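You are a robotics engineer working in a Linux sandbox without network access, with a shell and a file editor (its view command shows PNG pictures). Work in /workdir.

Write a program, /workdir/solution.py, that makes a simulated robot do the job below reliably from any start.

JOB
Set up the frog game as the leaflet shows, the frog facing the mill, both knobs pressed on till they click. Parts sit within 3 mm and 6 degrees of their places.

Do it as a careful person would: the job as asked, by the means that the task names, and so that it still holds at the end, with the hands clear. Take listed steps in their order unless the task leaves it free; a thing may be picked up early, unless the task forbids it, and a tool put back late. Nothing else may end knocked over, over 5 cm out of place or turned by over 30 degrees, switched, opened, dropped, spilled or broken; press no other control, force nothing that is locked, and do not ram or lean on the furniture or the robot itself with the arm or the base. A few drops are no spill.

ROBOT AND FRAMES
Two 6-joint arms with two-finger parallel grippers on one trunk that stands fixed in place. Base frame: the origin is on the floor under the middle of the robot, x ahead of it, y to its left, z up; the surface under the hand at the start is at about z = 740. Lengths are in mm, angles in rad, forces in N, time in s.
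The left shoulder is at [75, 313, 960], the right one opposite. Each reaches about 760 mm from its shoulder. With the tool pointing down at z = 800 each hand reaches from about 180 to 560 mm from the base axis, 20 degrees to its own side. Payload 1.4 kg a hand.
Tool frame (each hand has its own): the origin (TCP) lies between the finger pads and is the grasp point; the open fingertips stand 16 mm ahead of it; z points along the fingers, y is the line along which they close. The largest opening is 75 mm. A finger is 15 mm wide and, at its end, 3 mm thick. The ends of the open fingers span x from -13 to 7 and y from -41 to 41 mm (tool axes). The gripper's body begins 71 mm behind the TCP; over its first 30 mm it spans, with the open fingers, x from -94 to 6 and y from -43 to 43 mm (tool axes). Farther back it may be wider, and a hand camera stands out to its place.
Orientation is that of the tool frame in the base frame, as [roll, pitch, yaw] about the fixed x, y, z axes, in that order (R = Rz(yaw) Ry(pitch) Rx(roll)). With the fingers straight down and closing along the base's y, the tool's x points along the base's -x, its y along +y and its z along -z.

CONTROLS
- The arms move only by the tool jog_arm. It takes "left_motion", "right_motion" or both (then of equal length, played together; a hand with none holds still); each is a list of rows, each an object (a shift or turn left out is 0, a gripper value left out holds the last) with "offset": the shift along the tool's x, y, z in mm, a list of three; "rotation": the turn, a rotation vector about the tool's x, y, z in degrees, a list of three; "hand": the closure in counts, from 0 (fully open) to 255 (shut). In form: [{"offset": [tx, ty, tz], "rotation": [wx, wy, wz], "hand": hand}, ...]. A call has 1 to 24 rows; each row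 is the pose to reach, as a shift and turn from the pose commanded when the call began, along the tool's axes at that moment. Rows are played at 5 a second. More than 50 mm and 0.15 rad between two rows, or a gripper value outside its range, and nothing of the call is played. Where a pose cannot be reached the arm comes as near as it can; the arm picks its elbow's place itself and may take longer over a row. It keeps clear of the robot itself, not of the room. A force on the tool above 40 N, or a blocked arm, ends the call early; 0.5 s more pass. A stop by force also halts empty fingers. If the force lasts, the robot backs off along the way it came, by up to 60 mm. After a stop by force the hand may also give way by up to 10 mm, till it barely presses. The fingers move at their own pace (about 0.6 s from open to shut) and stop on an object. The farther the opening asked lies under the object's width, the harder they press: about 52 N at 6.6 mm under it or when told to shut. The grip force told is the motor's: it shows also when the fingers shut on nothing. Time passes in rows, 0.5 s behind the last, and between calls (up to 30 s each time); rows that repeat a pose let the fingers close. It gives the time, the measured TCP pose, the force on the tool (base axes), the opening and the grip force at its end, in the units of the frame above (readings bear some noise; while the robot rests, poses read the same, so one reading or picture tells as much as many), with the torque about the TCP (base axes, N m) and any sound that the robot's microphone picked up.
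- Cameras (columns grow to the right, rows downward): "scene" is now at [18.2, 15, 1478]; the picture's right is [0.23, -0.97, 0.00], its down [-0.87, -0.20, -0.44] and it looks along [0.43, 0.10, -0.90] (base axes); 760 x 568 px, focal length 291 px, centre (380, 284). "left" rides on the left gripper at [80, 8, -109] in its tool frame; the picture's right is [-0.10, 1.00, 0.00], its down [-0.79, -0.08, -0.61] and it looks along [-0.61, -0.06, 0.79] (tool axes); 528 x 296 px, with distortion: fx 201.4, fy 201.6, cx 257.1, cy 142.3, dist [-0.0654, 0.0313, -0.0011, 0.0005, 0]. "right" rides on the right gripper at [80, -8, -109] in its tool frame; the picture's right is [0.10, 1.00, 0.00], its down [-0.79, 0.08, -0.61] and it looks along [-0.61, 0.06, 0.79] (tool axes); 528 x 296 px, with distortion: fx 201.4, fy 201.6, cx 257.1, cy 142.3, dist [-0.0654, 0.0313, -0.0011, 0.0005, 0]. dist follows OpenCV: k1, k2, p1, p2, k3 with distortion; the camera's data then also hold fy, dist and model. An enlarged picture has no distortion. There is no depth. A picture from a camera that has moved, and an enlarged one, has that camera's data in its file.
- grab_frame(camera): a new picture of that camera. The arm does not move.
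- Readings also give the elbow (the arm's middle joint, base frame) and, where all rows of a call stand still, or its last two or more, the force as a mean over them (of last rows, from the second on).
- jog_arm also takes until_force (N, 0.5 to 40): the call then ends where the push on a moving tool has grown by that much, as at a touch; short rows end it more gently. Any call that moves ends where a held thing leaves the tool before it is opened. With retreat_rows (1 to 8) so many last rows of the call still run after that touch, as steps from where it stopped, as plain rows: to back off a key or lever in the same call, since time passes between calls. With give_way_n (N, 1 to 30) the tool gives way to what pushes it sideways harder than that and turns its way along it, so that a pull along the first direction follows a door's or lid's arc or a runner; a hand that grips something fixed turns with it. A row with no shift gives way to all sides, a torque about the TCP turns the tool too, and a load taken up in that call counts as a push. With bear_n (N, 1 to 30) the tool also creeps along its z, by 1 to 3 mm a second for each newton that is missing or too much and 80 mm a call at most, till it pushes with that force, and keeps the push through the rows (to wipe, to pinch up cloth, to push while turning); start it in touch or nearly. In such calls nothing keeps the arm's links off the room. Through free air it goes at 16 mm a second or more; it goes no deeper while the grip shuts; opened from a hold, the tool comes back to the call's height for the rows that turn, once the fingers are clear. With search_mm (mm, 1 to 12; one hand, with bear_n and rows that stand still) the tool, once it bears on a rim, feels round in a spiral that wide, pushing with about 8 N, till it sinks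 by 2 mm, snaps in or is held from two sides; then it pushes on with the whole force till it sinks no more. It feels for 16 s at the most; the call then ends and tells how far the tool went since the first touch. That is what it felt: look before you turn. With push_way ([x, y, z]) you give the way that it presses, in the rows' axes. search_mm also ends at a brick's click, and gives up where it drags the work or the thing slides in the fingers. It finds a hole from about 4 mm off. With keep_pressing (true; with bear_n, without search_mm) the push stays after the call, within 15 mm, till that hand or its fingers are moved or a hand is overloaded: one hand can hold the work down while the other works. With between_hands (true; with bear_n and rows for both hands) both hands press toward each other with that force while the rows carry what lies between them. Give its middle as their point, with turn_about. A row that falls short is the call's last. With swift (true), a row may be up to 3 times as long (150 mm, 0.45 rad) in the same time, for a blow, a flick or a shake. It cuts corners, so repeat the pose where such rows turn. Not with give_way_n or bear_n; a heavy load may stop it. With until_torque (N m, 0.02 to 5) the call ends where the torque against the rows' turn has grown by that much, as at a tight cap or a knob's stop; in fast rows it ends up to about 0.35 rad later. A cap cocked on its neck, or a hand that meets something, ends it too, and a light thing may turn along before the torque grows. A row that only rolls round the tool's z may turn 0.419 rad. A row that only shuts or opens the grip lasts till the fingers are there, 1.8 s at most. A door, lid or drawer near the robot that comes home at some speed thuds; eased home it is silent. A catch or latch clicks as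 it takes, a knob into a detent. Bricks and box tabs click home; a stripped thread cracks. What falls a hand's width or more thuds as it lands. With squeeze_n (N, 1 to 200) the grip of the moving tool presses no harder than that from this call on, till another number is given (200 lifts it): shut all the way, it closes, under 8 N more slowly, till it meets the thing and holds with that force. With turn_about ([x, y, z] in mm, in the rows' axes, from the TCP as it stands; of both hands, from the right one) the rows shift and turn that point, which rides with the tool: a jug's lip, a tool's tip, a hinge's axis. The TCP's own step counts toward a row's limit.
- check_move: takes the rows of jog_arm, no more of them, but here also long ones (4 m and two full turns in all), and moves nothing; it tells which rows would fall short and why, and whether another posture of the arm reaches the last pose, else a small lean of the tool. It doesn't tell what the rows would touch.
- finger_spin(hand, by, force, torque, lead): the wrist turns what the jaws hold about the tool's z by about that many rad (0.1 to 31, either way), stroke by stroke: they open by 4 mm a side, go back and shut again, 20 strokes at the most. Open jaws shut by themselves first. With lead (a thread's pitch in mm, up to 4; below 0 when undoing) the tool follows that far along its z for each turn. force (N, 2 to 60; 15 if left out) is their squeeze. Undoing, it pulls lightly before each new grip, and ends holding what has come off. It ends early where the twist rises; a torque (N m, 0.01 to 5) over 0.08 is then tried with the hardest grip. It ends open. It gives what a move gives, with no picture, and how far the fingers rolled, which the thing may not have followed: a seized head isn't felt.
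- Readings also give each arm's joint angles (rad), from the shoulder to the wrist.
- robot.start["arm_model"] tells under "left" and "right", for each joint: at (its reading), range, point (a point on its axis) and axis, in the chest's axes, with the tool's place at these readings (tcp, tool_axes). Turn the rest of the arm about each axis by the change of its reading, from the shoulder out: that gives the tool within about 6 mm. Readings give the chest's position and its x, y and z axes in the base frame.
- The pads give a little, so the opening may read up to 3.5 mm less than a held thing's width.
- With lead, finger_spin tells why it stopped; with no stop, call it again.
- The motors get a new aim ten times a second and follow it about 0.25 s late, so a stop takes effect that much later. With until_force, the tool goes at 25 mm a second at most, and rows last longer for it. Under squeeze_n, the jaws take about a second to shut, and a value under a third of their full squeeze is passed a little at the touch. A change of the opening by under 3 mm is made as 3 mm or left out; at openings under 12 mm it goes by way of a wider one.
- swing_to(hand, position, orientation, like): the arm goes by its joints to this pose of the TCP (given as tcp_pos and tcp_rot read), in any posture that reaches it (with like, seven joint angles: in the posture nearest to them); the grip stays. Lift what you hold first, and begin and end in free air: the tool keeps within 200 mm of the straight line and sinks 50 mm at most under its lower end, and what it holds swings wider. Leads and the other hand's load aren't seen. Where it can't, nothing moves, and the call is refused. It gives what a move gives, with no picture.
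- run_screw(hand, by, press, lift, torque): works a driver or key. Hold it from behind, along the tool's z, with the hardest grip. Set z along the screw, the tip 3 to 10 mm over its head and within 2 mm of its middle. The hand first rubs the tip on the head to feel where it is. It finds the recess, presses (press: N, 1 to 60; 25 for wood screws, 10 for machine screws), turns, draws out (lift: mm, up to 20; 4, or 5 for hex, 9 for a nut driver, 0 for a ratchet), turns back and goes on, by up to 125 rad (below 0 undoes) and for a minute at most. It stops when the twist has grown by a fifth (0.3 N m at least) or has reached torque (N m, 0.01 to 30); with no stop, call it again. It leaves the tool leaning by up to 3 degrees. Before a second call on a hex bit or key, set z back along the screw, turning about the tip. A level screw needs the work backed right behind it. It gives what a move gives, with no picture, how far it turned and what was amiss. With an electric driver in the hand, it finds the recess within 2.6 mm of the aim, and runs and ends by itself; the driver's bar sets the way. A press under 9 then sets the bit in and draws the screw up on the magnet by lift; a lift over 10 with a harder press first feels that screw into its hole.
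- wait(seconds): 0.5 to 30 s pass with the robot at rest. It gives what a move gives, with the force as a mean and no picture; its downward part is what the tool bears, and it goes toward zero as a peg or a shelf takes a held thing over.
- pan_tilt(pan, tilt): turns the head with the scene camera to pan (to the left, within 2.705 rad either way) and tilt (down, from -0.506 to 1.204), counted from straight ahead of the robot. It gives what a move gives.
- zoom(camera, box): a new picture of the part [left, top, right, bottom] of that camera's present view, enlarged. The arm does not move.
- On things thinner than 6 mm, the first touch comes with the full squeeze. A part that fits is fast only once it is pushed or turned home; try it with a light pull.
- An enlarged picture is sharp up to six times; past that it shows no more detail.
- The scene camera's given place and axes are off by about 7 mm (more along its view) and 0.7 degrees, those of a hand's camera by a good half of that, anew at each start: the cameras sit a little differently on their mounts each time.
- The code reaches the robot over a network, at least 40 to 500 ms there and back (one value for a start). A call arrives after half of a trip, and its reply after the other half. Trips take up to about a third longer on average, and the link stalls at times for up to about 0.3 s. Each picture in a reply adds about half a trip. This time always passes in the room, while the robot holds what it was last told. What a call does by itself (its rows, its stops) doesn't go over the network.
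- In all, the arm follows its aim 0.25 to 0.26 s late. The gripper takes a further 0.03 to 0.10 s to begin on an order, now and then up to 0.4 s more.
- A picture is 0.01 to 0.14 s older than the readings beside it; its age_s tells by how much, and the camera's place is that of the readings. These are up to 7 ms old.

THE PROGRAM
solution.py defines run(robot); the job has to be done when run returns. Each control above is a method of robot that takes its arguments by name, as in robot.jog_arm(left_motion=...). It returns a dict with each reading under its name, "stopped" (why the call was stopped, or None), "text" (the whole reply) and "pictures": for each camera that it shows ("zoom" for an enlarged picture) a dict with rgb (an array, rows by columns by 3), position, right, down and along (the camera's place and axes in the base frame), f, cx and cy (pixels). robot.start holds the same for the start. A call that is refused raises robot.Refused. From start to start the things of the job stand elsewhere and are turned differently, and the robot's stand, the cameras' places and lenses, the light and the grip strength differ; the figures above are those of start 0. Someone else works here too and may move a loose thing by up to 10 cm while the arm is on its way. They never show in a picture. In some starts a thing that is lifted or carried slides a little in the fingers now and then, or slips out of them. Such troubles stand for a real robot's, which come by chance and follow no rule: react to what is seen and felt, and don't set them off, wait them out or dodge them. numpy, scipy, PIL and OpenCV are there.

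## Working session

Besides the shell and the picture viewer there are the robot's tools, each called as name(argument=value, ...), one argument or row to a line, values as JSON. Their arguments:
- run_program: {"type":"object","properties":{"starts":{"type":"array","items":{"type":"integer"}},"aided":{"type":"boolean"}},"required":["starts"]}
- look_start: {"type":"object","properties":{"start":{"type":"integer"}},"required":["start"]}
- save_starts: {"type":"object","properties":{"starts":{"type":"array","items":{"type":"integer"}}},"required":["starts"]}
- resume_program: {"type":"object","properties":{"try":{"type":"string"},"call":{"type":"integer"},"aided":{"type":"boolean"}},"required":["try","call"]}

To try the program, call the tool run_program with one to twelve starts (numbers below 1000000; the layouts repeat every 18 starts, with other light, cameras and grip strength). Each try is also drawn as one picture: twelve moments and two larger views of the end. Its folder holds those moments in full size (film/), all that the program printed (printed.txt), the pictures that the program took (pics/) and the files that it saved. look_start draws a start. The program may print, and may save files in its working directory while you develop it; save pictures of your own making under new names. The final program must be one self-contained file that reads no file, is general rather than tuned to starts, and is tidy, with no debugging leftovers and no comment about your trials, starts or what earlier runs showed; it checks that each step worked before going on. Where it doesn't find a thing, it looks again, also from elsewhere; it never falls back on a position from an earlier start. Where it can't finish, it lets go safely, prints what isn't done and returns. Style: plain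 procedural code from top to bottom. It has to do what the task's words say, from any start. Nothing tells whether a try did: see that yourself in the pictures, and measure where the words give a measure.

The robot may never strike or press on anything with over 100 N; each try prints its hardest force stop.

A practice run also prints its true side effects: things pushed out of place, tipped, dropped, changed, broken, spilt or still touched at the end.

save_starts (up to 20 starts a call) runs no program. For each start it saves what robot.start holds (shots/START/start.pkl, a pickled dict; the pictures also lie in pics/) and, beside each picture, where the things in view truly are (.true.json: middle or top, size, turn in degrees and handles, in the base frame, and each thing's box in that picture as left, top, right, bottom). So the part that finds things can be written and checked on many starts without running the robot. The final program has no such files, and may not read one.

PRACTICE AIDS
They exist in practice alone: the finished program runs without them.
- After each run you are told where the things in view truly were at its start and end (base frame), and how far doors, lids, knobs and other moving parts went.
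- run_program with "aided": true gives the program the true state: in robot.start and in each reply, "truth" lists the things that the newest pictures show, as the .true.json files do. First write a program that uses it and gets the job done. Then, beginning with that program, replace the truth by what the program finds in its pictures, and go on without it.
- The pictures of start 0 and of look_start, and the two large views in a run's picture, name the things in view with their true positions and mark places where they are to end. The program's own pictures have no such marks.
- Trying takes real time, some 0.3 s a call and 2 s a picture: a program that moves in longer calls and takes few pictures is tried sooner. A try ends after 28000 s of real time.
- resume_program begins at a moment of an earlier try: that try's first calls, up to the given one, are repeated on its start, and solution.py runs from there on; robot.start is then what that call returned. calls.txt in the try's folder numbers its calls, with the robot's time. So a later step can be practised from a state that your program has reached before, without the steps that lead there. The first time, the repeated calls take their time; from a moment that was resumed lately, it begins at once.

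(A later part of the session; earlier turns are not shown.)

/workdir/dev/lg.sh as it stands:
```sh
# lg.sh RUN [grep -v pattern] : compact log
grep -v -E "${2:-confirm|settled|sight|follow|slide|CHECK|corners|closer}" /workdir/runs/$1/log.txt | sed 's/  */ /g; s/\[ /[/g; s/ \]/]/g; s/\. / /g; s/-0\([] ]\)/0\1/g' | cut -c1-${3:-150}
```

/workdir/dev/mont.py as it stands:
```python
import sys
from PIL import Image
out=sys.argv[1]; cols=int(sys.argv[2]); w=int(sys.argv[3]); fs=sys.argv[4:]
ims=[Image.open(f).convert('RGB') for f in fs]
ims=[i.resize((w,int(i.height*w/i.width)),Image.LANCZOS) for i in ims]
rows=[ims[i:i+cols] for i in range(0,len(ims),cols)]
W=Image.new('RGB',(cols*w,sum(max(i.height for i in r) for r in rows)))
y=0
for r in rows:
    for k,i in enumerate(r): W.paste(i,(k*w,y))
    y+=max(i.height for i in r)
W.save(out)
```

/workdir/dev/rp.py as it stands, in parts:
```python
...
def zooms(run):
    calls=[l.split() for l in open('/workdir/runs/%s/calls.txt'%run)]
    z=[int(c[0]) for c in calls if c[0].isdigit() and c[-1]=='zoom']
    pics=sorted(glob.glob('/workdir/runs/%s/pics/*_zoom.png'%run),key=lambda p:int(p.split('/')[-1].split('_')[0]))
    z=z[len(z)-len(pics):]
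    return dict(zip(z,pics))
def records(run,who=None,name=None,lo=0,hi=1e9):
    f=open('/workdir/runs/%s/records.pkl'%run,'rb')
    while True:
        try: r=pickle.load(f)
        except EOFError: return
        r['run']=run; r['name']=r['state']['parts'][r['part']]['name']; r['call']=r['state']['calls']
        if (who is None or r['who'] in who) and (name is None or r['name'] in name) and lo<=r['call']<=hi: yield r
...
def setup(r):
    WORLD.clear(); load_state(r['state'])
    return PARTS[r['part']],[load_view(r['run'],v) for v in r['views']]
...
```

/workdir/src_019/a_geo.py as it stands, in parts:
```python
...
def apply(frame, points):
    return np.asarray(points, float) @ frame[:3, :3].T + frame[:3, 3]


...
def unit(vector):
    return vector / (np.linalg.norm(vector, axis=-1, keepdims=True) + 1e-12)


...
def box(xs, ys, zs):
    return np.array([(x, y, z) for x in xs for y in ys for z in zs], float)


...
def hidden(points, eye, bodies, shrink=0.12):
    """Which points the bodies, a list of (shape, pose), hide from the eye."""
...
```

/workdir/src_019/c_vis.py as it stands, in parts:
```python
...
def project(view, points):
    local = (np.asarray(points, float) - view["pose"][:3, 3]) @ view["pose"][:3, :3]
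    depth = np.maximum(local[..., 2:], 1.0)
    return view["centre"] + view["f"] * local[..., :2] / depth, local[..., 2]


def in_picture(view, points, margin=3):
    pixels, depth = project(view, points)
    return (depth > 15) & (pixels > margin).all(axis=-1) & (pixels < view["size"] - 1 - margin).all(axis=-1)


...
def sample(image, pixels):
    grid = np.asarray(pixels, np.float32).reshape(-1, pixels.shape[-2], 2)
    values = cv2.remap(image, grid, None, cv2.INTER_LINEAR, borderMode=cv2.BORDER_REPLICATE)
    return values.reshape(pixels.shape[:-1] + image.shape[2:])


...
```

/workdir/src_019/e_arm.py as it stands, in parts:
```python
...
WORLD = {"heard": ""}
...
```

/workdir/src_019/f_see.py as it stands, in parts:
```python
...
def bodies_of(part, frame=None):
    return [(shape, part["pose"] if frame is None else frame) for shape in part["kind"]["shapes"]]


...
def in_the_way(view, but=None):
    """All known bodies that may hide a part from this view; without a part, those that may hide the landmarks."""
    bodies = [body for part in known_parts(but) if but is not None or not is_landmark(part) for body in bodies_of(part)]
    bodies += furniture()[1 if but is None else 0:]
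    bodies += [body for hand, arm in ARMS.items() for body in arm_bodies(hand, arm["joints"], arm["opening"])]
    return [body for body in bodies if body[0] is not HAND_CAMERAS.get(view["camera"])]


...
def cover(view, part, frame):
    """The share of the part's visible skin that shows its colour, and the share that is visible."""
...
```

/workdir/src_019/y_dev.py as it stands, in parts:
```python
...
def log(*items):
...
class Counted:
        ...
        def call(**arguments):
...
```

View /workdir/dev/m.png

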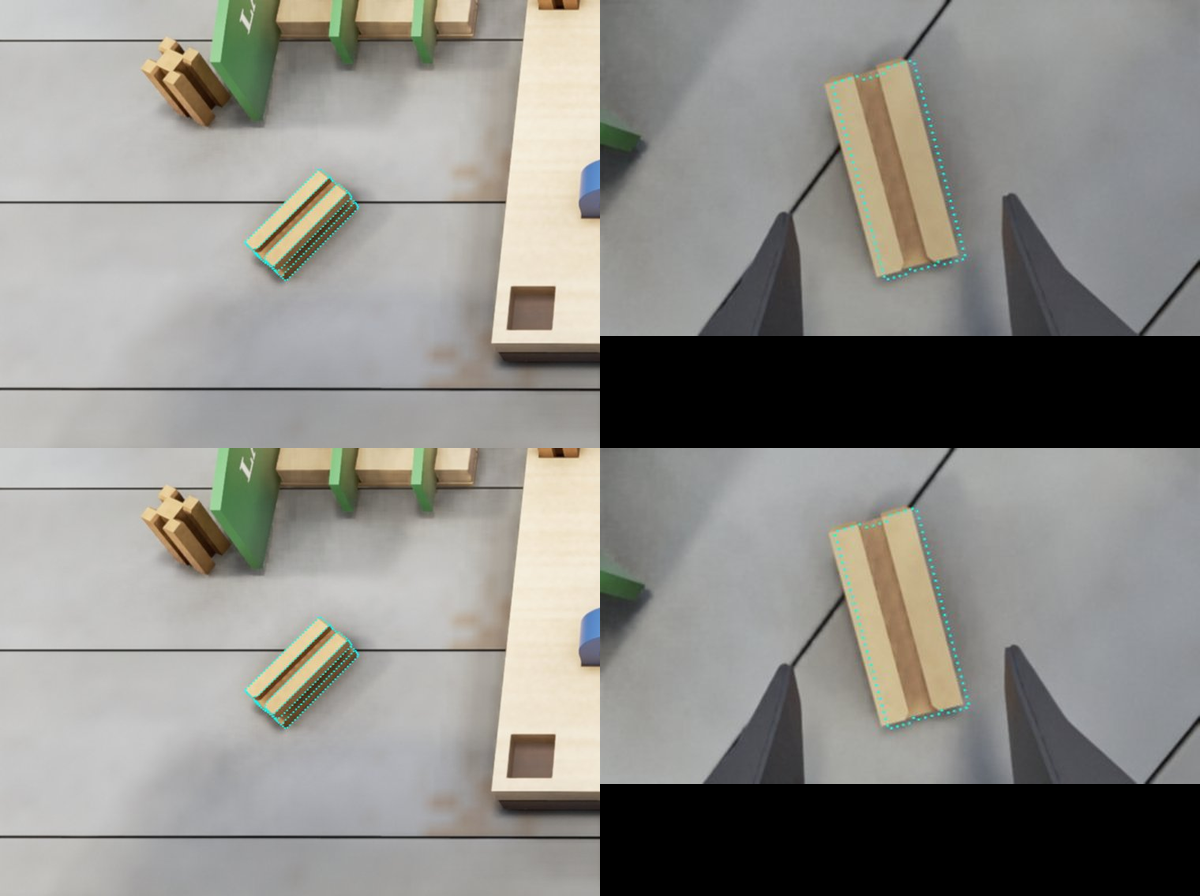

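```bash
cd /workdir; cat src/c_vis.py
```

```text
# ---------------------------------------------------------------- pictures and fitting

def view_of(picture, gains=1.0):
    axes = np.column_stack([picture["right"], picture["down"], picture["along"]])
    left, _, right = np.linalg.svd(axes)
    rgb = cv2.GaussianBlur(np.asarray(picture["rgb"], np.float32) * np.float32(gains / 255), (0, 0), 0.7)
    return {"rgb": rgb, "pose": pose(picture["position"], left @ right), "f": picture["f"],
            "centre": np.array([picture["cx"], picture["cy"]]) - 0.5, "size": np.array(rgb.shape[1::-1]), "maps": {}}


def project(view, points):
    local = (np.asarray(points, float) - view["pose"][:3, 3]) @ view["pose"][:3, :3]
    depth = np.maximum(local[..., 2:], 1.0)
    return view["centre"] + view["f"] * local[..., :2] / depth, local[..., 2]


def in_picture(view, points, margin=3):
    pixels, depth = project(view, points)
    return (depth > 15) & (pixels > margin).all(axis=-1) & (pixels < view["size"] - 1 - margin).all(axis=-1)


def on_level(view, pixels, height):
    """Where the rays through these pixels meet a level plane."""
    flat = (np.asarray(pixels, float) - view["centre"]) / view["f"]
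    rays = np.concatenate([flat, np.ones(flat.shape[:-1] + (1,))], axis=-1) @ view["pose"][:3, :3].T
    eye = view["pose"][:3, 3]
    return eye + rays * (height - eye[2]) / np.minimum(rays[..., 2:], -1e-3)


def sample(image, pixels):
    grid = np.asarray(pixels, np.float32).reshape(-1, pixels.shape[-2], 2)
    values = cv2.remap(image, grid, None, cv2.INTER_LINEAR, borderMode=cv2.BORDER_REPLICATE)
    return values.reshape(pixels.shape[:-1] + image.shape[2:])


def ramp(value, low, high):
    return np.clip((value - low) / (high - low), 0, 1)


def likeness(view, colour):
    """How much each pixel looks like a colour, from 0 to 1."""
    if colour not in view["maps"]:
        r, g, b = np.moveaxis(view["rgb"], 2, 0)
        top = np.maximum(np.maximum(r, g), b) + 0.04
        if colour == "red":
            value = ramp((r - np.maximum(g, b)) / top, 0.25, 0.5) * ramp(np.abs(g - b) / top, 0.24, 0.14)
        elif colour == "green":
            value = ramp((g - np.maximum(r, b)) / top, 0.06, 0.2)
        elif colour == "blue":
            value = ramp((b - r) / top, 0.25, 0.5) * ramp((b - g) / top, 0.08, 0.2)
        elif colour == "yellow":
            value = ramp((g - b) / top, 0.33, 0.52) * ramp(g / (r + 0.02), 0.62, 0.74) * ramp((r - g) / top, -0.1, -0.02)
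        elif colour == "brown":
            value = ramp((r - b) / top, 0.25, 0.45) * ramp((r - g) / top, 0.1, 0.2) * ramp((g - b) / top, 0.03, 0.12)
        elif colour == "pale":
            value = ramp((r - b) / top, 0.03, 0.13) * ramp(r, 0.3, 0.75)
        else:
            value = ramp(top, 0.42, 0.16)
        view["maps"][colour] = value.astype(np.float32)
    return view["maps"][colour]


def silhouette(view, bodies, corner=(0, 0), size=None):
    """The pixels that the bodies cover, in a window of the picture or in all of it."""
    mask = np.zeros((view["size"] if size is None else size)[::-1], np.uint8)
    for shape, frame in bodies:
        for piece in shape["pieces"]:
            pixels, depth = project(view, apply(frame, piece))
            if (depth > 15).sum() > 2:
                outline = np.clip(pixels[depth > 15] - corner, -5000, 5000)
                cv2.fillConvexPoly(mask, cv2.convexHull((outline * 16).astype(np.int32)), 1, shift=4)
    return mask


def seen_edges(view, bodies, index, others, most=400):
    """One body's visible edge samples: points, outward normals in the picture, and whether each is on the outline."""
    shape, frame = bodies[index]
    edges, eye = shape["edges"], view["pose"][:3, 3]
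    sight = unit(apply(inverse(frame), eye) - edges[:, :3])
    one, two = np.sum(edges[:, 6:9] * sight, axis=1), np.sum(edges[:, 9:] * sight, axis=1)
    sharp = np.sum(edges[:, 6:9] * edges[:, 9:], axis=1) < (-1 if shape["smooth"] else 0.75)
    outline = one * two < 0
    if shape is BOARD:
        keep, outline = one > 0.05, np.ones(len(edges), bool)
    else:
        keep = outline | (sharp & (np.minimum(one, two) > 0.08))
    points = apply(frame, edges[:, :3])
    keep = np.flatnonzero(keep & in_picture(view, points))
    keep = keep[::1 + len(keep) // (2 * most)]
    points, edges, outline = points[keep], edges[keep], outline[keep]
    pixels, depth = project(view, points)
    along = project(view, points + 0.1 * edges[:, 3:6] @ frame[:3, :3].T)[0] - pixels
    normals = unit(along[:, ::-1] * [1, -1])
    outward = edges[:, 9:] if shape is BOARD else edges[:, 6:9] + edges[:, 9:]
    normals *= np.sign(np.sum(normals * (project(view, points + 0.1 * outward @ frame[:3, :3].T)[0] - pixels), axis=1))[:, None]
    keep = np.linalg.norm(along, axis=1) * depth / view["f"] > 0.025
    keep &= ~hidden(points, eye, others, shrink=-0.7)
    keep &= ~hidden(points, eye, bodies)
    if shape is not BOARD:
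        beyond = points + (normals @ view["pose"][:3, :2].T) * 0.8
        outline &= ~hidden(beyond + unit(beyond - eye) * 300, eye, [(shape, frame)])
    keep = np.flatnonzero(keep)
    keep = keep[np.linspace(0, len(keep) - 1, min(most, len(keep))).astype(int)]
    return points[keep], normals[keep], outline[keep]


def pixel_rates(view, points, pivot):
    """How the points' pixels change with a twist about the pivot: (points, 2, 6)."""
    axes = view["pose"][:3, :3]
    local = (points - view["pose"][:3, 3]) @ axes
    shift = view["f"] / local[:, 2, None, None] * (axes.T[None, :2] - local[:, :2, None] / local[:, 2, None, None] * axes[:, 2])
    return np.concatenate([shift, np.cross((points - pivot)[:, None], shift)], axis=2)


def slope_maps(view, colour, blur):
    """Per pixel at this blur: the slope of the colour's likeness, and how edges run (twice their normal's angle)."""
    key = (colour, blur)
    if key not in view["maps"]:
        if "runs" not in view["maps"]:
            level = view["rgb"].mean(axis=2) + 0.12
            dx, dy = (cv2.Sobel(view["rgb"], -1, *order, scale=1 / 8) / level[..., None] for order in ((1, 0), (0, 1)))
            runs = np.dstack([np.sum(dx * dx - dy * dy, axis=2), np.sum(2 * dx * dy, axis=2)])
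            view["maps"]["runs"] = runs / (np.linalg.norm(runs, axis=2, keepdims=True) + 0.006)
        soft = cv2.GaussianBlur(likeness(view, colour), (0, 0), blur)
        slope = np.dstack([cv2.Sobel(soft, -1, *order, scale=-2.5 * blur / 8) for order in ((1, 0), (0, 1))])
        view["maps"][key] = np.dstack([slope, cv2.GaussianBlur(view["maps"]["runs"], (0, 0), blur) * (0.3 + 0.12 * blur)])
    return view["maps"][key]


def rough_fit(view, bodies, others, spread, pivot):
    """Annealed random search for the twist that lays the bodies' edges on the picture's edges."""
    dice = np.random.default_rng(1)
    terms = []
    for index, (shape, _) in enumerate(bodies):
        points, normals, outline = seen_edges(view, bodies, index, others, 160)
        if len(points) > 3:
            doubled = np.c_[normals[:, 0] ** 2 - normals[:, 1] ** 2, 2 * normals[:, 0] * normals[:, 1]]
            terms.append((shape["colour"], points, np.c_[normals * outline[:, None], doubled].astype(np.float32)))
    if not terms:
        return np.zeros(6)
    rates = (pixel_rates(view, np.vstack([term[1] for term in terms]), pivot) @ spread).reshape(-1, 6)
    leverage = rates.T @ rates / len(rates)
    trials = dice.normal(size=(1500, 6)) * dice.uniform(0.2, 1.3, (1500, 1))
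    for blur in [blur for blur in (12.0, 8.0, 5.0, 3.0, 2.0) if blur < np.sqrt(2 * np.trace(leverage)) / 2.2] + [1.3]:
        for step in (1.0, 0.45):
            trials = np.clip(trials, -3, 3)
            twists = trials @ spread.T
            rotations = Rotation.from_rotvec(twists[:, 3:]).as_matrix()
            score = 0
            for colour, points, directions in terms:
                moved = (points - pivot) @ rotations.transpose(0, 2, 1) + (pivot + twists[:, None, :3])
                score = score + np.einsum("tpk,pk->t", sample(slope_maps(view, colour, blur), project(view, moved)[0]), directions)
            best = trials[np.argsort(0.004 * np.sum(trials ** 2, axis=1) - 2 * score / len(rates))[:25]]
            # New trials scatter widely in the directions that hardly move the pixels.
            scatter = np.linalg.cholesky(np.linalg.inv(leverage / (0.5 * step * blur) ** 2 + 4 * np.eye(6)))
            trials = np.vstack([best, np.repeat(best, 16, axis=0) + dice.normal(size=(400, 6)) @ scatter.T])
    return spread @ best[0]


def edge_offsets(view, shape, pixels, normals, outline, reach):
    """Along each normal, the three strongest edges: their offsets in pixels and their strengths."""
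    steps = np.arange(-reach - 1, reach + 1.01, 0.5)
    line = pixels[:, None] + steps[:, None] * normals[:, None]
    along = (normals[:, ::-1] * [1, -1])[:, None]
    colours = sum(sample(view["rgb"], line + k * along) for k in (-1.5, 0, 1.5)) / 3
    change = colours[:, 2:] - colours[:, :-2]
    size = np.linalg.norm(change, axis=2)
    contrast = size / (colours[:, 1:-1].mean(axis=2) + 0.12)
    strength = contrast ** 2 / (contrast ** 2 + 0.06 ** 2)
    like = likeness(view, shape["colour"])
    fall = sample(like, line - 2 * normals[:, None]) - sample(like, line + 2 * normals[:, None])
    strength *= np.where(outline[:, None], np.clip(0.45 + 1.2 * fall[:, 1:-1], 0.05, 1), 0.7)
    before, here, after = size[:, :-2], size[:, 1:-1], size[:, 2:]
    strength = strength[:, 1:-1] * ((here > before) & (here >= after))
    offsets = steps[2:-2] + 0.25 * np.clip((before - after) / np.minimum(before + after - 2 * here, -1e-9), -1, 1)
    order = np.argsort(-strength, axis=1)[:, :3]
    return np.take_along_axis(offsets, order, 1), np.take_along_axis(strength, order, 1)


def fit(view, bodies, others, spread, pivot):
    """Moves the bodies together till their edges, where the others do not hide them, lie on those of the view.

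    spread (6 x 6) turns unit noise into the twists about the pivot that are to be expected.
    Returns the twist, its covariance, the share of edge samples that found their edge, and how many were in sight.
    """
    twist = rough_fit(view, bodies, others, spread, pivot)
    prior = np.linalg.inv(spread @ spread.T)
    for reach, widths in ((5, (2.5, 1.8, 1.3)), (3, (1.2, 0.9, 0.7)), (3, (0.7, 0.6, 0.6))):
        moved = [(shape, motion(twist, pivot) @ frame) for shape, frame in bodies]
        rates, offsets, strengths, weights = [], [], [], []
        for index, (shape, _) in enumerate(moved):
            points, normals, outline = seen_edges(view, moved, index, others)
            if len(points):
                found = edge_offsets(view, shape, project(view, points)[0], normals, outline, reach)
                rates.append(np.einsum("pk,pkj->pj", normals, pixel_rates(view, points, pivot + twist[:3])))
                offsets.append(found[0])
                strengths.append(found[1])
                weights.append(np.full(len(points), min(1.0, 60 / len(points))))
        if sum(map(len, rates)) < 12:
            return np.zeros(6), spread @ spread.T, 0.0, 0
        rates, offsets, strengths, weights = map(np.concatenate, (rates, offsets, strengths, weights))
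        change = np.zeros(6)
        for width in np.repeat(widths, 2):
            misses = offsets - (rates @ change)[:, None]
            belief = strengths * np.exp(-0.5 * (misses / width) ** 2)
            belief /= belief.sum(axis=1, keepdims=True) + 0.12
            weight = weights / min(width, 1.0) ** 2
            knowledge = prior + rates.T @ (rates * (weight * belief.sum(axis=1))[:, None])
            change = np.linalg.solve(knowledge, rates.T @ (weight * np.sum(belief * offsets, axis=1)) - prior @ twist)
        twist = np.r_[twist[:3] + change[:3], turn_vector(turn(change[3:]) @ turn(twist[3:]))]
    misses = offsets - (rates @ change)[:, None]
    share = np.mean(np.max(np.minimum(2.5 * strengths, 1) * np.exp(-0.5 * (misses / 0.9) ** 2), axis=1))
    return twist, np.linalg.inv(knowledge), share, len(rates)


def spread_of(shift, degrees, frame=None):
    """Expected shifts and turns along a frame's axes (those of the base if there is none)."""
    axes = np.eye(3) if frame is None else frame[:3, :3]
    return np.kron(np.eye(2), axes) * np.r_[np.ones(3) * shift, np.ones(3) * np.radians(degrees)]
```

```bash
cd /workdir; cat > dev/c1.py <<'E'
exec(open('/workdir/dev/rp.py').read())
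run,who,name,lo,hi=sys.argv[1:6]
for r in records(run,who.split(','),name.split(','),int(lo),int(hi)):
    part,views=setup(r)
    for v in views:
        frame=r['best'][0]
        shape, eye = part["kind"]["shapes"][0], v["pose"][:3, 3]
        points, normals = apply(frame, shape["skin"][:, :3]), shape["skin"][:, 3:] @ frame[:3, :3].T
        k=(np.sum(normals * unit(eye - points), axis=1) > 0.35) & ~hidden(points, eye, bodies_of(part, frame))
        c=sample(v['rgb'],project(v,points[k])[0])
        top=c.max(1)+0.04
        print(r['call'],v['camera'],np.median(c,0).round(2),'r-b',np.percentile((c[:,0]-c[:,2])/top,[10,50,90]).round(2),'r-g',np.percentile((c[:,0]-c[:,1])/top,[10,50,90]).round(2),'g-b',np.percentile((c[:,1]-c[:,2])/top,[10,50,90]).round(2),cover(v,part,frame), WORLD['gains'][v['camera']].round(2))
E
python dev/c1.py 019_start30 come_to,look_closer "short post,tall post" 300 475
```

```text
348 scene [0.51 0.37 0.2 ] r-b [0.45 0.57 0.69] r-g [0.21 0.28 0.38] g-b [0.25 0.29 0.34] (0.9710144927536232, 1.0) [0.97 1.   1.03]
351 left [0.45 0.32 0.18] r-b [0.5  0.57 0.69] r-g [0.25 0.29 0.4 ] g-b [0.23 0.29 0.31] (0.9807692307692307, 1.0) [0.94 1.   1.07]
353 left [0.32 0.22 0.12] r-b [0.51 0.58 0.66] r-g [0.26 0.3  0.39] g-b [0.19 0.29 0.31] (0.9711538461538461, 1.0) [0.94 1.   1.07]
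387 right [0.44 0.3  0.18] r-b [0.29 0.54 0.64] r-g [0.14 0.28 0.4 ] g-b [0.14 0.24 0.29] (1.0, 0.8378378378378378) [0.93 1.01 1.07]
387 scene [0.66 0.43 0.24] r-b [0.27 0.6  0.74] r-g [0.1  0.32 0.43] g-b [0.18 0.28 0.31] (0.9574468085106383, 0.7833333333333333) [0.97 1.   1.03]
391 scene [0.59 0.42 0.25] r-b [0.42 0.55 0.68] r-g [0.19 0.26 0.38] g-b [0.24 0.28 0.31] (0.9704433497536946, 1.0) [0.97 1.   1.03]
393 left [0.45 0.33 0.19] r-b [0.41 0.55 0.71] r-g [0.21 0.27 0.39] g-b [0.19 0.29 0.32] (0.9824561403508771, 1.0) [0.94 1.   1.07]
397 left [0.41 0.29 0.16] r-b [0.51 0.56 0.7 ] r-g [0.26 0.29 0.4 ] g-b [0.24 0.28 0.31] (1.0, 1.0) [0.94 1.   1.07]
434 right [0.45 0.28 0.15] r-b [0.23 0.61 0.68] r-g [0.08 0.34 0.47] g-b [0.11 0.27 0.29] (1.0, 0.8118811881188119) [0.93 1.01 1.07]
434 scene [0.68 0.47 0.26] r-b [0.29 0.59 0.69] r-g [0.11 0.3  0.39] g-b [0.19 0.29 0.31] (0.9489795918367347, 0.8828828828828829) [0.97 1.   1.03]
438 scene [0.47 0.32 0.2 ] r-b [0.34 0.55 0.66] r-g [0.12 0.3  0.39] g-b [0.2  0.25 0.28] (0.8625, 1.0) [0.97 1.   1.03]
440 left [0.36 0.25 0.14] r-b [0.41 0.54 0.63] r-g [0.15 0.28 0.35] g-b [0.23 0.26 0.28] (1.0, 1.0) [0.94 1.   1.07]
446 left [0.34 0.23 0.14] r-b [0.46 0.54 0.63] r-g [0.21 0.28 0.36] g-b [0.22 0.26 0.28] (1.0, 1.0) [0.94 1.   1.07]
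461 scene [0.53 0.38 0.22] r-b [0.35 0.53 0.65] r-g [0.12 0.27 0.35] g-b [0.21 0.25 0.31] (0.7777777777777778, 1.0) [0.97 1.   1.03]
464 left [0.66 0.57 0.41] r-b [0.18 0.34 0.45] r-g [0.07 0.12 0.24] g-b [0.11 0.22 0.23] (0.36666666666666664, 1.0) [0.94 1.   1.07]
470 scene [0.56 0.39 0.22] r-b [0.35 0.53 0.66] r-g [0.12 0.27 0.35] g-b [0.21 0.25 0.31] (0.7777777777777778, 1.0) [0.97 1.   1.03]
472 left [0.71 0.62 0.45] r-b [0.26 0.34 0.46] r-g [0.09 0.11 0.23] g-b [0.16 0.22 0.23] (0.35, 1.0) [0.94 1.   1.07]
```

```bash
cd /workdir; cat > dev/c2.py <<'E'
exec(open('/workdir/dev/rp.py').read())
for run in sys.argv[1:]:
  out={}
  for r in list(records(run,['measure_hold'],['short post','tall post']))[::4]:
    part,views=setup(r)
    for v in views:
        pts=apply(WORLD['board'],box(np.arange(-115,116,5),np.arange(-155,156,5),[0]))
        pts=pts[in_picture(v,pts)&~hidden(pts,v['pose'][:3,3],in_the_way(v,{})[:-0 or None],shrink=0.5)]
        if len(pts)<20: continue
        c=sample(v['rgb'],project(v,pts)[0]); top=c.max(1)+0.04
        out.setdefault(v['camera'],[]).append(np.c_[(c[:,0]-c[:,2])/top,(c[:,0]-c[:,1])/top])
  print(run,{k:(np.percentile(np.vstack(v)[:,0],[10,50,85]).round(2).tolist(),np.percentile(np.vstack(v)[:,1],[10,50,85]).round(2).tolist()) for k,v in out.items()})
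E
python dev/c2.py 019_start30 019_start22 019_start17 019_start26 019_start21 019_start15; cat dev/slips.py | head -20
```

```text
019_start30 {'scene': ([0.15, 0.18, 0.21], [0.05, 0.06, 0.08])}
019_start22 {'left': ([0.01, 0.13, 0.17], [-0.16, 0.05, 0.08])}
019_start17 {'right': ([0.13, 0.23, 0.3], [0.04, 0.07, 0.12]), 'left': ([0.18, 0.24, 0.31], [0.05, 0.07, 0.12])}
019_start26 {'left': ([0.16, 0.26, 0.34], [0.06, 0.09, 0.15]), 'right': ([0.2, 0.26, 0.34], [0.07, 0.1, 0.15])}
019_start21 {'left': ([0.02, 0.11, 0.27], [-0.08, 0.02, 0.1]), 'right': ([0.2, 0.28, 0.34], [0.04, 0.09, 0.14])}
019_start15 {'left': ([0.19, 0.24, 0.3], [0.07, 0.08, 0.12]), 'right': ([0.1, 0.16, 0.23], [0.03, 0.07, 0.1])}
import sys,re,glob
import numpy as np
for d in sys.argv[1:]:
  for f in sorted(glob.glob('/workdir/runs/%s*/log.txt'%d)):
    out=[];n=0
    for l in open(f):
        m=re.match(r'(\d+) hold ([a-z ]+) [\(\d].*?\[(.*?)\]',l)
        if m:
            n+=1; v=np.array(m[3].split(),float)
            if np.linalg.norm(v[3:])>3.2 or np.linalg.norm(v[:3])>4: out.append('%s %s %s'%(m[1],m[2],' '.join('%.0f'%x for x in v)))
        if 'SETBACK' in l and 'left the tool' in l: out.append(l.split()[0]+' DROP')
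    print(f.split('/')[-2],n,' | '.join(out))
```

```bash
cd /workdir; cat dev/ed.py; cat dev/lib.py | head -40; sh dev/lg.sh 019_start34 "settled" 220 | awk '$1>=270 && $1<=305'; sed -n 1,60p src/d_kin.py
```

```text
def sub(path, old, new, count=1):
    path='/workdir/src/'+path
    s=open(path).read()
    assert s.count(old)>=1, (path, old)
    open(path,'w').write(s.replace(old,new) if count==0 else s.replace(old,new,count))
def swap(path, name, text):
    """replace the function called name by text"""
    import re
    path='/workdir/src/'+path
    s=open(path).read()
    a=s.index('def %s('%name)
    m=re.search(r'\n\n\n(?=\S)|\n\n(?=# ---)',s[a:])
    b=a+m.start() if m else len(s.rstrip('\n'))
    open(path,'w').write(s[:a]+text.strip('\n')+s[b:])
import glob,sys,pickle,json,time
import numpy as np
np.set_printoptions(precision=2,suppress=True,linewidth=200)
for _f in sorted(glob.glob('/workdir/src/[a-y]_*.py')): exec(compile(open(_f).read(),_f,'exec'))
def pic_of(r): return list(r['pictures'].values())[0]
def load_pic(path):
    j=json.load(open(path[:-4]+'.json')); j={k:(np.array(v) if isinstance(v,list) else v) for k,v in j.items()}
    j['rgb']=cv2.imread(path)[...,::-1]; return j
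def undist(p):
    if 'dist' not in p: return p
    K=np.array([[p['f'],0,p['cx']-.5],[0,p['fy'],p['cy']-.5],[0,0,1]]); K2=K.copy(); K2[1,1]=p['f']
    q=dict(p); q['rgb']=cv2.undistort(np.ascontiguousarray(p['rgb']),K,np.array(p['dist']),None,K2); return q
def draw(view,bodies,others=[],scale=2,crop=None,raw=None):
    im=(np.clip(view['rgb'],0,1)**0.8*255).astype(np.uint8)[...,::-1]
    im=cv2.resize(im,None,fx=scale,fy=scale,interpolation=cv2.INTER_CUBIC); allp=[]
    for k in range(len(bodies)):
        P,n,o=seen_edges(view,bodies,k,others,1500)
        if not len(P): continue
        U=(project(view,P)[0]+.5)*scale-.5; allp.append(U)
        for u,oo in zip(U,o): cv2.circle(im,(int(u[0]*16),int(u[1]*16)),12,(255,255,0) if oo else (255,0,255),-1,cv2.LINE_AA,4)
    if crop and allp:
        U=np.vstack(allp); c=(U.min(0)+U.max(0))/2
        im=cv2.getRectSubPix(im,crop,(float(int(c[0])),float(int(c[1]))))
    return im
def sheet(ims,cols,path='/workdir/dev/m.png',w=None):
    if w: ims=[cv2.resize(i,(w,int(i.shape[0]*w/i.shape[1])),interpolation=cv2.INTER_AREA) for i in ims]
    H=max(i.shape[0] for i in ims);W=max(i.shape[1] for i in ims)
    out=np.zeros((H*((len(ims)+cols-1)//cols),W*cols,3),np.uint8)
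    for k,i in enumerate(ims): out[k//cols*H:k//cols*H+i.shape[0],k%cols*W:k%cols*W+i.shape[1]]=i
    cv2.imwrite(path,out)
def tcp_of(r,h): return pose(r[h+'_tcp_pos'],Rotation.from_euler('xyz',r[h+'_tcp_rot']).as_matrix())
def scatter(x,y,c=None,size=(240,170),xl=None,yl=None,title=''):
    im=np.full((size[1],size[0],3),255,np.uint8); xl=xl or max(np.abs(x).max(),1e-9); yl=yl or max(np.abs(y).max(),1e-9)
    cv2.line(im,(size[0]//2,0),(size[0]//2,size[1]),(200,200,200)); cv2.line(im,(0,size[1]//2),(size[0],size[1]//2),(200,200,200)); cv2.rectangle(im,(0,0),(size[0]-1,size[1]-1),(0,0,0))
    for k,(a,b) in enumerate(zip(x,y)): cv2.circle(im,(int(size[0]/2*(1+.95*a/xl)),int(size[1]/2*(1-.95*b/yl))),2,[(200,0,0),(0,0,220),(0,160,0)][0 if c is None else int(c[k])],-1)
    cv2.putText(im,'%s x%.3g y%.3g'%(title,xl,yl),(3,12),0,.4,(0,0,0)); return im
270 STEP bridge at [-40 -86.] 1
271 fit look_closer bridge 0.85 0 ((s 0.85 150)) [-0.1 0 0 -0.1 -0.1 -0.1] [2 0.5 0.1]
271 PLAN bridge right 8.85 False 64 [-10.2 0 28.5] [8.3 0 -5.6] (75.00 75.00)
274 fit come_to bridge 0.75 0 ((r 0.75 150)) [-0.8 -3 0.3 0.2 0.5 0.] [1.5 -2.6 0.3]
277 fit come_to bridge 0.80 0 ((r 0.80 150)) [-1 2.6 0.6 -0.1 -0.2 0.6] [0.4 0.1 0.9]
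279 grasp 62.90 64
282 fit measure_hold bridge 0.81 0 ((r 0.81 150) (s 0.00 0)) [-0.3 0.5 -0.4 0.4 -0.3 0.1] [-0.1 -0.3 2.6]
282 hold [0.5 0.5 0 -0.3 -0.3 0.3]
283 TEXT stopped in row 7 (right hand): the held thing left the tool; the commanded pose is now the measured one
284 SETBACK the arm stopped: stopped in row 7 (right hand): the held thing left the tool; the commanded pose is now the measured one 
287 CHECKPOINT 404.60 884.55 55.18
288 follow board [378.3 -0.2 774.] 1.31 0.93
290 confirm scene upright bridge 32.06 [608.8 -356 740.] -122.30 ((bridg 0.36) (bridg 0.26)) [-26.5 -6.7 18.]
291 confirm scene lying bridge 126.95 [662.2 -351.2 748.4] 26.51 ((bridg 0.87) (bridg 0.52) (bridg 0.39) (bridg 0.88) (bridg 0.59) (bridg 0.38) (bridg 0.53)) [0.1 0.8 -0.2]
291 STEP bridge at [-40 -86.] 2
292 fit look_closer bridge 0.85 0 ((s 0.85 150)) [0 0 0 0 0 -0.1] [0.1 0.8 -0.2]
292 SETBACK there is no way to take the bridge to its place 
292 CHECKPOINT 404.60 895.32 58.12
293 follow board [378.3 -0.2 774.] 1.31 0.93
294 STEP bridge at [-40 -86.] 3
294 watch right 148 1.12 [-133.6 -14.2 81.4] [2.7 5.8 -7.6]
297 sight right 0.80 [0.5 0.7 2 -0.1 0.1 0.1] [1 1.4 0.8]
299 fit look_closer bridge 0.84 0 ((r 0.82 150) (s 0.85 150)) [1.4 -0.5 -0.9 0.4 -0.5 0.6] [1.5 0 -1.3]
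301 fit look_closer bridge 0.84 0 ((s 0.87 150) (r 0.82 150)) [0.2 0 -0.2 0 0 0.] [1.6 0 -1.4]
302 SETBACK there is no way to take the bridge to its place 
302 CHECKPOINT 421.60 918.33 61.30
303 follow board [378.3 -0.2 774.] 1.31 0.93
304 STEP bridge at [-40 -86.] 4
304 watch right 149 1.13 [-133.7 -14.5 81.2] [2.7 5.8 -7.6]
# ---------------------------------------------------------------- the arms' geometry

SIDES = {"left": 1.0, "right": -1.0}
OTHER = {"left": "right", "right": "left"}
UPPER_ARM, FOREARM, FOREARM_BEND = 264.0, np.hypot(245, 60), np.arctan2(60, 245)
WRIST_LINK, TOOL_LENGTH, TOOL_OFFSET = 74.0, 166.3, 44.0
JOINT_LOW = np.array([-2.58, -1.535, 0.035, -1.535, -1.535, -2.059])
JOINT_HIGH = np.array([2.58, 2.059, 3.054, 1.535, 1.535, 2.059])
LEVEL_TOOL = np.array([[0, 0, 1.0], [0, 1, 0], [-1, 0, 0]])
# An arm's errors: 6 joint offsets, the flex of 4 joints under gravity, and twists of its foot and of its camera's mount.
ERROR_MEAN = np.r_[np.zeros(6), -0.001, -0.003, -0.004, -0.018, 0, 0, 0, 0, -0.016, 0, np.zeros(6)]
ERROR_SIZE = np.r_[0.008, 0.012, 0.016, 0.035, 0.02, 0.016, 0.0015, 0.002, 0.0025, 0.009,
                   12, 7, 4, 0.005, 0.006, 0.012, 2.5, 2.5, 2.5, 0.007, 0.007, 0.007]


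def shoulder(hand):
    return np.array([60.0, 300.0 * SIDES[hand], 960.0])


def joints_for(hand, tool, offsets=0.0):
    """Joint angles for one tool pose or many, and the slack to the nearest limit of reach or joint (about mm)."""
    x, y, z = np.moveaxis(tool[..., :3, 3] - TOOL_LENGTH * tool[..., :3, 2] - TOOL_OFFSET * tool[..., :3, 0] - shoulder(hand), -1, 0)
    pan = np.arctan2(y, x)
    ahead = np.cos(pan) * tool[..., 0, 2] + np.sin(pan) * tool[..., 1, 2]
    across = np.cos(pan)[..., None] * tool[..., 1, :3] - np.sin(pan)[..., None] * tool[..., 0, :3]
    pitch = np.arctan2(-tool[..., 2, 2], ahead)
    out, up = np.hypot(x, y) - 20 - WRIST_LINK * np.cos(pitch), z + WRIST_LINK * np.sin(pitch)
    span = np.hypot(out, up)
    bend = np.arccos(np.clip((span ** 2 - UPPER_ARM ** 2 - FOREARM ** 2) / (2 * UPPER_ARM * FOREARM), -1, 1))
    lift = np.arctan2(out, up) - np.arctan2(FOREARM * np.sin(bend), UPPER_ARM + FOREARM * np.cos(bend))
    elbow = bend + FOREARM_BEND
    joints = np.stack([pan, lift, elbow, pitch + np.pi / 2 - lift - elbow, np.arcsin(np.clip(across[..., 2], -1, 1)),
                       np.arctan2(across[..., 0], across[..., 1])], axis=-1) - offsets
    return joints, np.minimum(UPPER_ARM + FOREARM - span, 150 * np.minimum(joints - JOINT_LOW, JOINT_HIGH - joints).min(axis=-1))


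def arm_chain(hand, joints):
    """The places of the shoulder, elbow, and both wrist joints, and the tool's pose."""
    pan, lift, elbow, pitch, yaw, roll = joints
    slopes = np.array([np.pi / 2, lift, lift + elbow - FOREARM_BEND, lift + elbow + pitch])
    links = np.c_[np.sin(slopes) * np.cos(pan), np.sin(slopes) * np.sin(pan), np.cos(slopes)]
    points = shoulder(hand) + np.cumsum(links * np.array([[20], [UPPER_ARM], [FOREARM], [WRIST_LINK]]), axis=0)
    axes = rot_z(pan) @ rot_y(slopes[3] - np.pi / 2) @ rot_z(yaw) @ rot_x(roll) @ LEVEL_TOOL
    return points, pose(points[3] + TOOL_LENGTH * axes[:, 2] + TOOL_OFFSET * axes[:, 0], axes)


def joint_rates(hand, joints):
    """The tool's twist for each joint's turn (6 x 6)."""
    points, tool = arm_chain(hand, joints)
    across = rot_z(joints[0])[:, 1]
    axes = np.array([Z, across, across, across, np.cross(unit(points[3] - points[2]), across), tool[:3, 2]])
    on_axes = np.vstack([shoulder(hand), points, points[3]])
    return np.vstack([np.cross(axes, tool[:3, 3] - on_axes).T, axes.T])


def gravity_torques(hand, joints):
    """The torque (N m) that holds the arm's weight at the four joints from the shoulder to the wrist."""
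    points, tool = arm_chain(hand, joints)
    middles = np.vstack([(points[:3] + points[1:]) / 2, points[3] + 45 * tool[:3, 2]])
    weights = 0.00981 * np.array([1.4, 1.0, 0.45, 1.1])
```

```bash
cd /workdir; sed -n 60,140p src/d_kin.py
```

```text
    weights = 0.00981 * np.array([1.4, 1.0, 0.45, 1.1])
    across = np.array([-np.sin(joints[0]), np.cos(joints[0]), 0])
    axes = np.array([across, across, across, np.cross(unit(points[3] - points[2]), across)])
    levers = np.array([weights[k:] @ (middles[k:] - points[k]) for k in range(4)])
    return axes[:, 0] * levers[:, 1] - axes[:, 1] * levers[:, 0]


def joint_errors(errors, torques):
    return errors[:6] + np.r_[0, errors[6:10] * torques, 0]


def erring_tool(hand, joints, errors, torques):
    """Where the tool truly is at these joint readings, given the arm's errors."""
    return motion(errors[10:16], shoulder(hand)) @ arm_chain(hand, joints + joint_errors(errors, torques))[1]


def twist_between(start, end):
    """The twist about the start's origin that takes one pose to the other."""
    return np.r_[end[:3, 3] - start[:3, 3], turn_vector(end[:3, :3] @ start[:3, :3].T)]


def upright_tool(position, yaw, lean):
    """The tool with its closing line level, heading along yaw, its fingers leaning forward from straight down."""
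    return pose(position, rot_z(yaw) @ rot_y(-lean) @ np.diag([-1.0, 1.0, -1.0]))


def finger_shape(side, spacing):
    """A finger in the tool's axes with the jaws shut; each cut is (z, back x, inner y, outer y)."""
    cuts = [(16, -3.5, 0, 2.6), (-10, -27, 0.9, 7.4), (-36, -50, 1.8, 16.5), (-55, -90, 2.5, 23.5), (-70, -92, 3, 24)]
    slices = [box((back, 7), (side * inner, side * outer), [z]) for z, back, inner, outer in cuts]
    return solid([np.vstack(pair) for pair in zip(slices, slices[1:])], spacing)


def outer_points(shape):
    return np.vstack([shape["corners"], shape["edges"][:, :3], shape["skin"][:, :3]])


FINGERS = {side: finger_shape(side, 1.5) for side in (1, -1)}
FINGER_POINTS = {side: outer_points(finger_shape(side, 5)) for side in (1, -1)}
HAND_BODY = solid([box((-96, 8), (-45, 45), (-94, -68)), lathe([(32, -94), (32, -200)], sides=8) + (-TOOL_OFFSET, 0, 0),
                   box((-94, -70), (-16, 16), (-114, -94))], 9)
HAND_CAMERAS = {hand: solid([box((-20, 80), (4 * side, 12 * side), (-130, -120)),
                             apply(pose((88, 8 * side, -121), rot_y(-0.66)), box((-12, 12), (-13, 13), (-12, 12)))], 5)
                for hand, side in SIDES.items()}
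BODY_POINTS = {hand: np.vstack([outer_points(HAND_BODY), outer_points(HAND_CAMERAS[hand])]) for hand in SIDES}
LINKS = [solid([lathe([(radius, -30), (radius, length + 30)], sides=8)], 20)
         for radius, length in ((55, UPPER_ARM), (62, FOREARM), (42, WRIST_LINK))]
ROBOT_PLATE = (solid([box((-200, 171), (-430, 430), (TABLE, 910))], 50), np.eye(4))
LENS = np.array([80.0, 0.0, -109.0])
PAD = np.array([-2.0, 0.0, 4.0])
WIDEST = 75.0


def fingers_at(tool, opening):
    return [(shape, tool @ pose((0, side * opening / 2, 0))) for side, shape in FINGERS.items()]


def hand_points(hand, opening):
    return np.vstack([BODY_POINTS[hand]] + [points + side * opening / 2 * Y for side, points in FINGER_POINTS.items()])


def links_at(hand, joints):
    points = arm_chain(hand, joints)[0]
    across = rot_z(joints[0])[:, 1]
    return [(link, pose(a, np.column_stack([np.cross(across, unit(b - a)), across, unit(b - a)])))
            for link, a, b in zip(LINKS, points, points[1:])]


def spine(hand, joints):
    """Points along the middle of the arm, from its shoulder to the back of its hand."""
    points, tool = arm_chain(hand, joints)
    corners = np.vstack([points, apply(tool, (-TOOL_OFFSET, 0, -80))])
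    return np.linspace(corners[:-1], corners[1:], 8).reshape(-1, 3)


def elbow_room(own, other):
    """How much farther than needed one arm's spine stays from the other's and from the head's mast."""
    return min(np.linalg.norm(own[:, None] - other, axis=2).min() - 140, np.linalg.norm(own[:, :2], axis=1).min() - 110)
```

```bash
cd /workdir; cat > dev/drops.py <<'E'
import glob,re
for f in sorted(glob.glob('/workdir/runs/*/log.txt')):
    d=f[:-8]
    L=open(f).read().split('\n')
    try: T={int(l.split()[0]):l for l in open(d+'/calls.txt') if l.split()[0].isdigit()}
    except Exception: continue
    g=None;name=None
    for l in L:
        w=l.split()
        if len(w)>2 and w[1]=='PLAN': name=' '.join(w[2:5])
        if len(w)>2 and w[1]=='grasp': g=int(w[0])
        if ('TEXT' in l and 'left the tool' in l) or 'is not in the hand' in l:
            k=int(w[0]); print(d.split('/')[-1],name,'grasp call',g,'drop call',k,T.get(g,'').strip()[:30],'|',T.get(k,'').strip()[:30], re.findall(r'row \d+',l))
E
python dev/drops.py; ls runs/019_start26/ | grep -v fit_ | grep -v state_; sh dev/lg.sh 019_start26 "settled" 200 | awk '$1>=795 && $1<=840'
```

```text
016_start12 bridge right 11.83 grasp call 355 drop call 359 355 554.0 s jog_arm | 359 560.9 s jog_arm ['row 12']
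016_start12 short post left grasp call 606 drop call 610 606 949.1 s jog_arm | 610 954.5 s jog_arm ['row 5']
016_start16 side panel left grasp call 554 drop call 558 554 663.7 s jog_arm | 558 668.3 s jog_arm ['row 7']
018_start9 side panel left grasp call 675 drop call 676 675 829.9 s jog_arm | 676 831.5 s jog_arm []
018_start9 side panel left grasp call 691 drop call 692 691 848.6 s jog_arm | 692 850.7 s jog_arm ['row 6']
019_start17 tall post left grasp call 310 drop call 314 310 392.6 s jog_arm | 314 396.4 s jog_arm ['row 4']
019_start21 short post left grasp call 457 drop call 461 457 793.7 s jog_arm | 461 799.5 s jog_arm ['row 6']
019_start21 back panel left grasp call 567 drop call 571 567 972.2 s jog_arm | 571 977.9 s jog_arm ['row 4']
019_start26 knob right 4.87 grasp call 802 drop call 806 802 983.2 s jog_arm | 806 988.4 s jog_arm ['row 7']
019_start30 short post left grasp call 448 drop call 452 448 684.7 s jog_arm | 452 690.7 s jog_arm ['row 8']
019_start34 bridge right 8.85 grasp call 279 drop call 283 279 392.4 s jog_arm | 283 397.4 s jog_arm ['row 7']
calls.txt
film
film.png
log.txt
pics
printed.txt
records.pkl
solution.py
797 fit come_to knob 0.86 0 ((r 0.86 88)) [0.7 -2.6 0.3 0.1 -0.1 -1.9] [0.4 -2.3 0.8]
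800 fit come_to knob 0.81 0 ((r 0.81 90)) [0.1 1.4 0.3 0 0 -1.4] [0.5 -0.9 1.1]
802 grasp 25.60 27
805 fit measure_hold knob 0.79 0 ((s 0.00 0) (r 0.79 68)) [-1.9 -0.1 -1.3 -0.6 3.2 0.6] [1.7 -0.9 2.3]
805 hold [2.3 -0.1 -0.2 0.1 3.2 -0.8]
806 TEXT stopped in row 7 (right hand): the held thing left the tool; the commanded pose is now the measured one
806 HEARD thud
807 SETBACK the arm stopped: stopped in row 7 (right hand): the held thing left the tool; the commanded pose is now the measured one 
810 CHECKPOINT 995.50 2283.72 112.52
811 follow board [375.5 -23.1 774.] 0.21 0.97
812 STEP search 1
821 TEXT left hand out of reach, approached as far as the arm can: row 7 (row 7: joint 4 at its end (1 is at the shoulder); short by 11.0 mm and 0.07 rad)
822 travel miss left [-28.5 59.2 0.8] [520 130 960.]
823 SETBACK the left arm fell short 
824 CHECKPOINT 1014.30 2314.99 116.48
825 follow board [375.5 -23.2 774.] 0.21 0.97
826 STEP search 2
834 TEXT left hand out of reach, approached as far as the arm can: row 8 (row 8: joint 4 at its end (1 is at the shoulder); short by 21.0 mm and 0.122 rad)
835 travel miss left [-30.2 47.6 -0.4] [520 130 960.]
836 SETBACK the left arm fell short 
837 CHECKPOINT 1032.10 2344.71 120.49
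838 follow board [375.5 -23.2 774.] 0.21 0.97
839 STEP search 3
```

```bash
cd /workdir; ls runs/019_start26/film; cat > dev/zc.py <<'E'
# zc.py RUN call... -> paths of zoom pictures
exec(open('/workdir/dev/rp.py').read())
z=zooms(sys.argv[1]); print(' '.join(z[int(c)] for c in sys.argv[2:] if int(c) in z))
E
sed -n '800,822p' runs/019_start26/calls.txt | cut -c1-60; python dev/mont.py dev/m.png 2 760 $(python dev/zc.py 019_start26 792 793 794 812 813)
```

```text
00_0s.png
01_35s.png
02_75s.png
03_125s.png
04_206s.png
05_287s.png
06_447s.png
07_584s.png
08_722s.png
09_894s.png
10_1045s.png
11_1241s.png
800 980.4 s zoom
801 982.0 s jog_arm
802 983.2 s jog_arm
803 985.1 s jog_arm
804 985.2 s zoom
805 985.5 s zoom
806 988.4 s jog_arm
807 989.2 s swing_to
808 990.5 s jog_arm
809 992.4 s jog_arm
810 995.5 s jog_arm
811 995.6 s zoom
812 996.0 s zoom
813 996.6 s zoom
814 998.5 s jog_arm
815 1001.8 s jog_arm
816 1002.0 s zoom
817 1002.8 s zoom
818 1005.6 s jog_arm
819 1005.7 s zoom
820 1006.7 s zoom
821 1009.6 s jog_arm
822 1010.5 s swing_to
```

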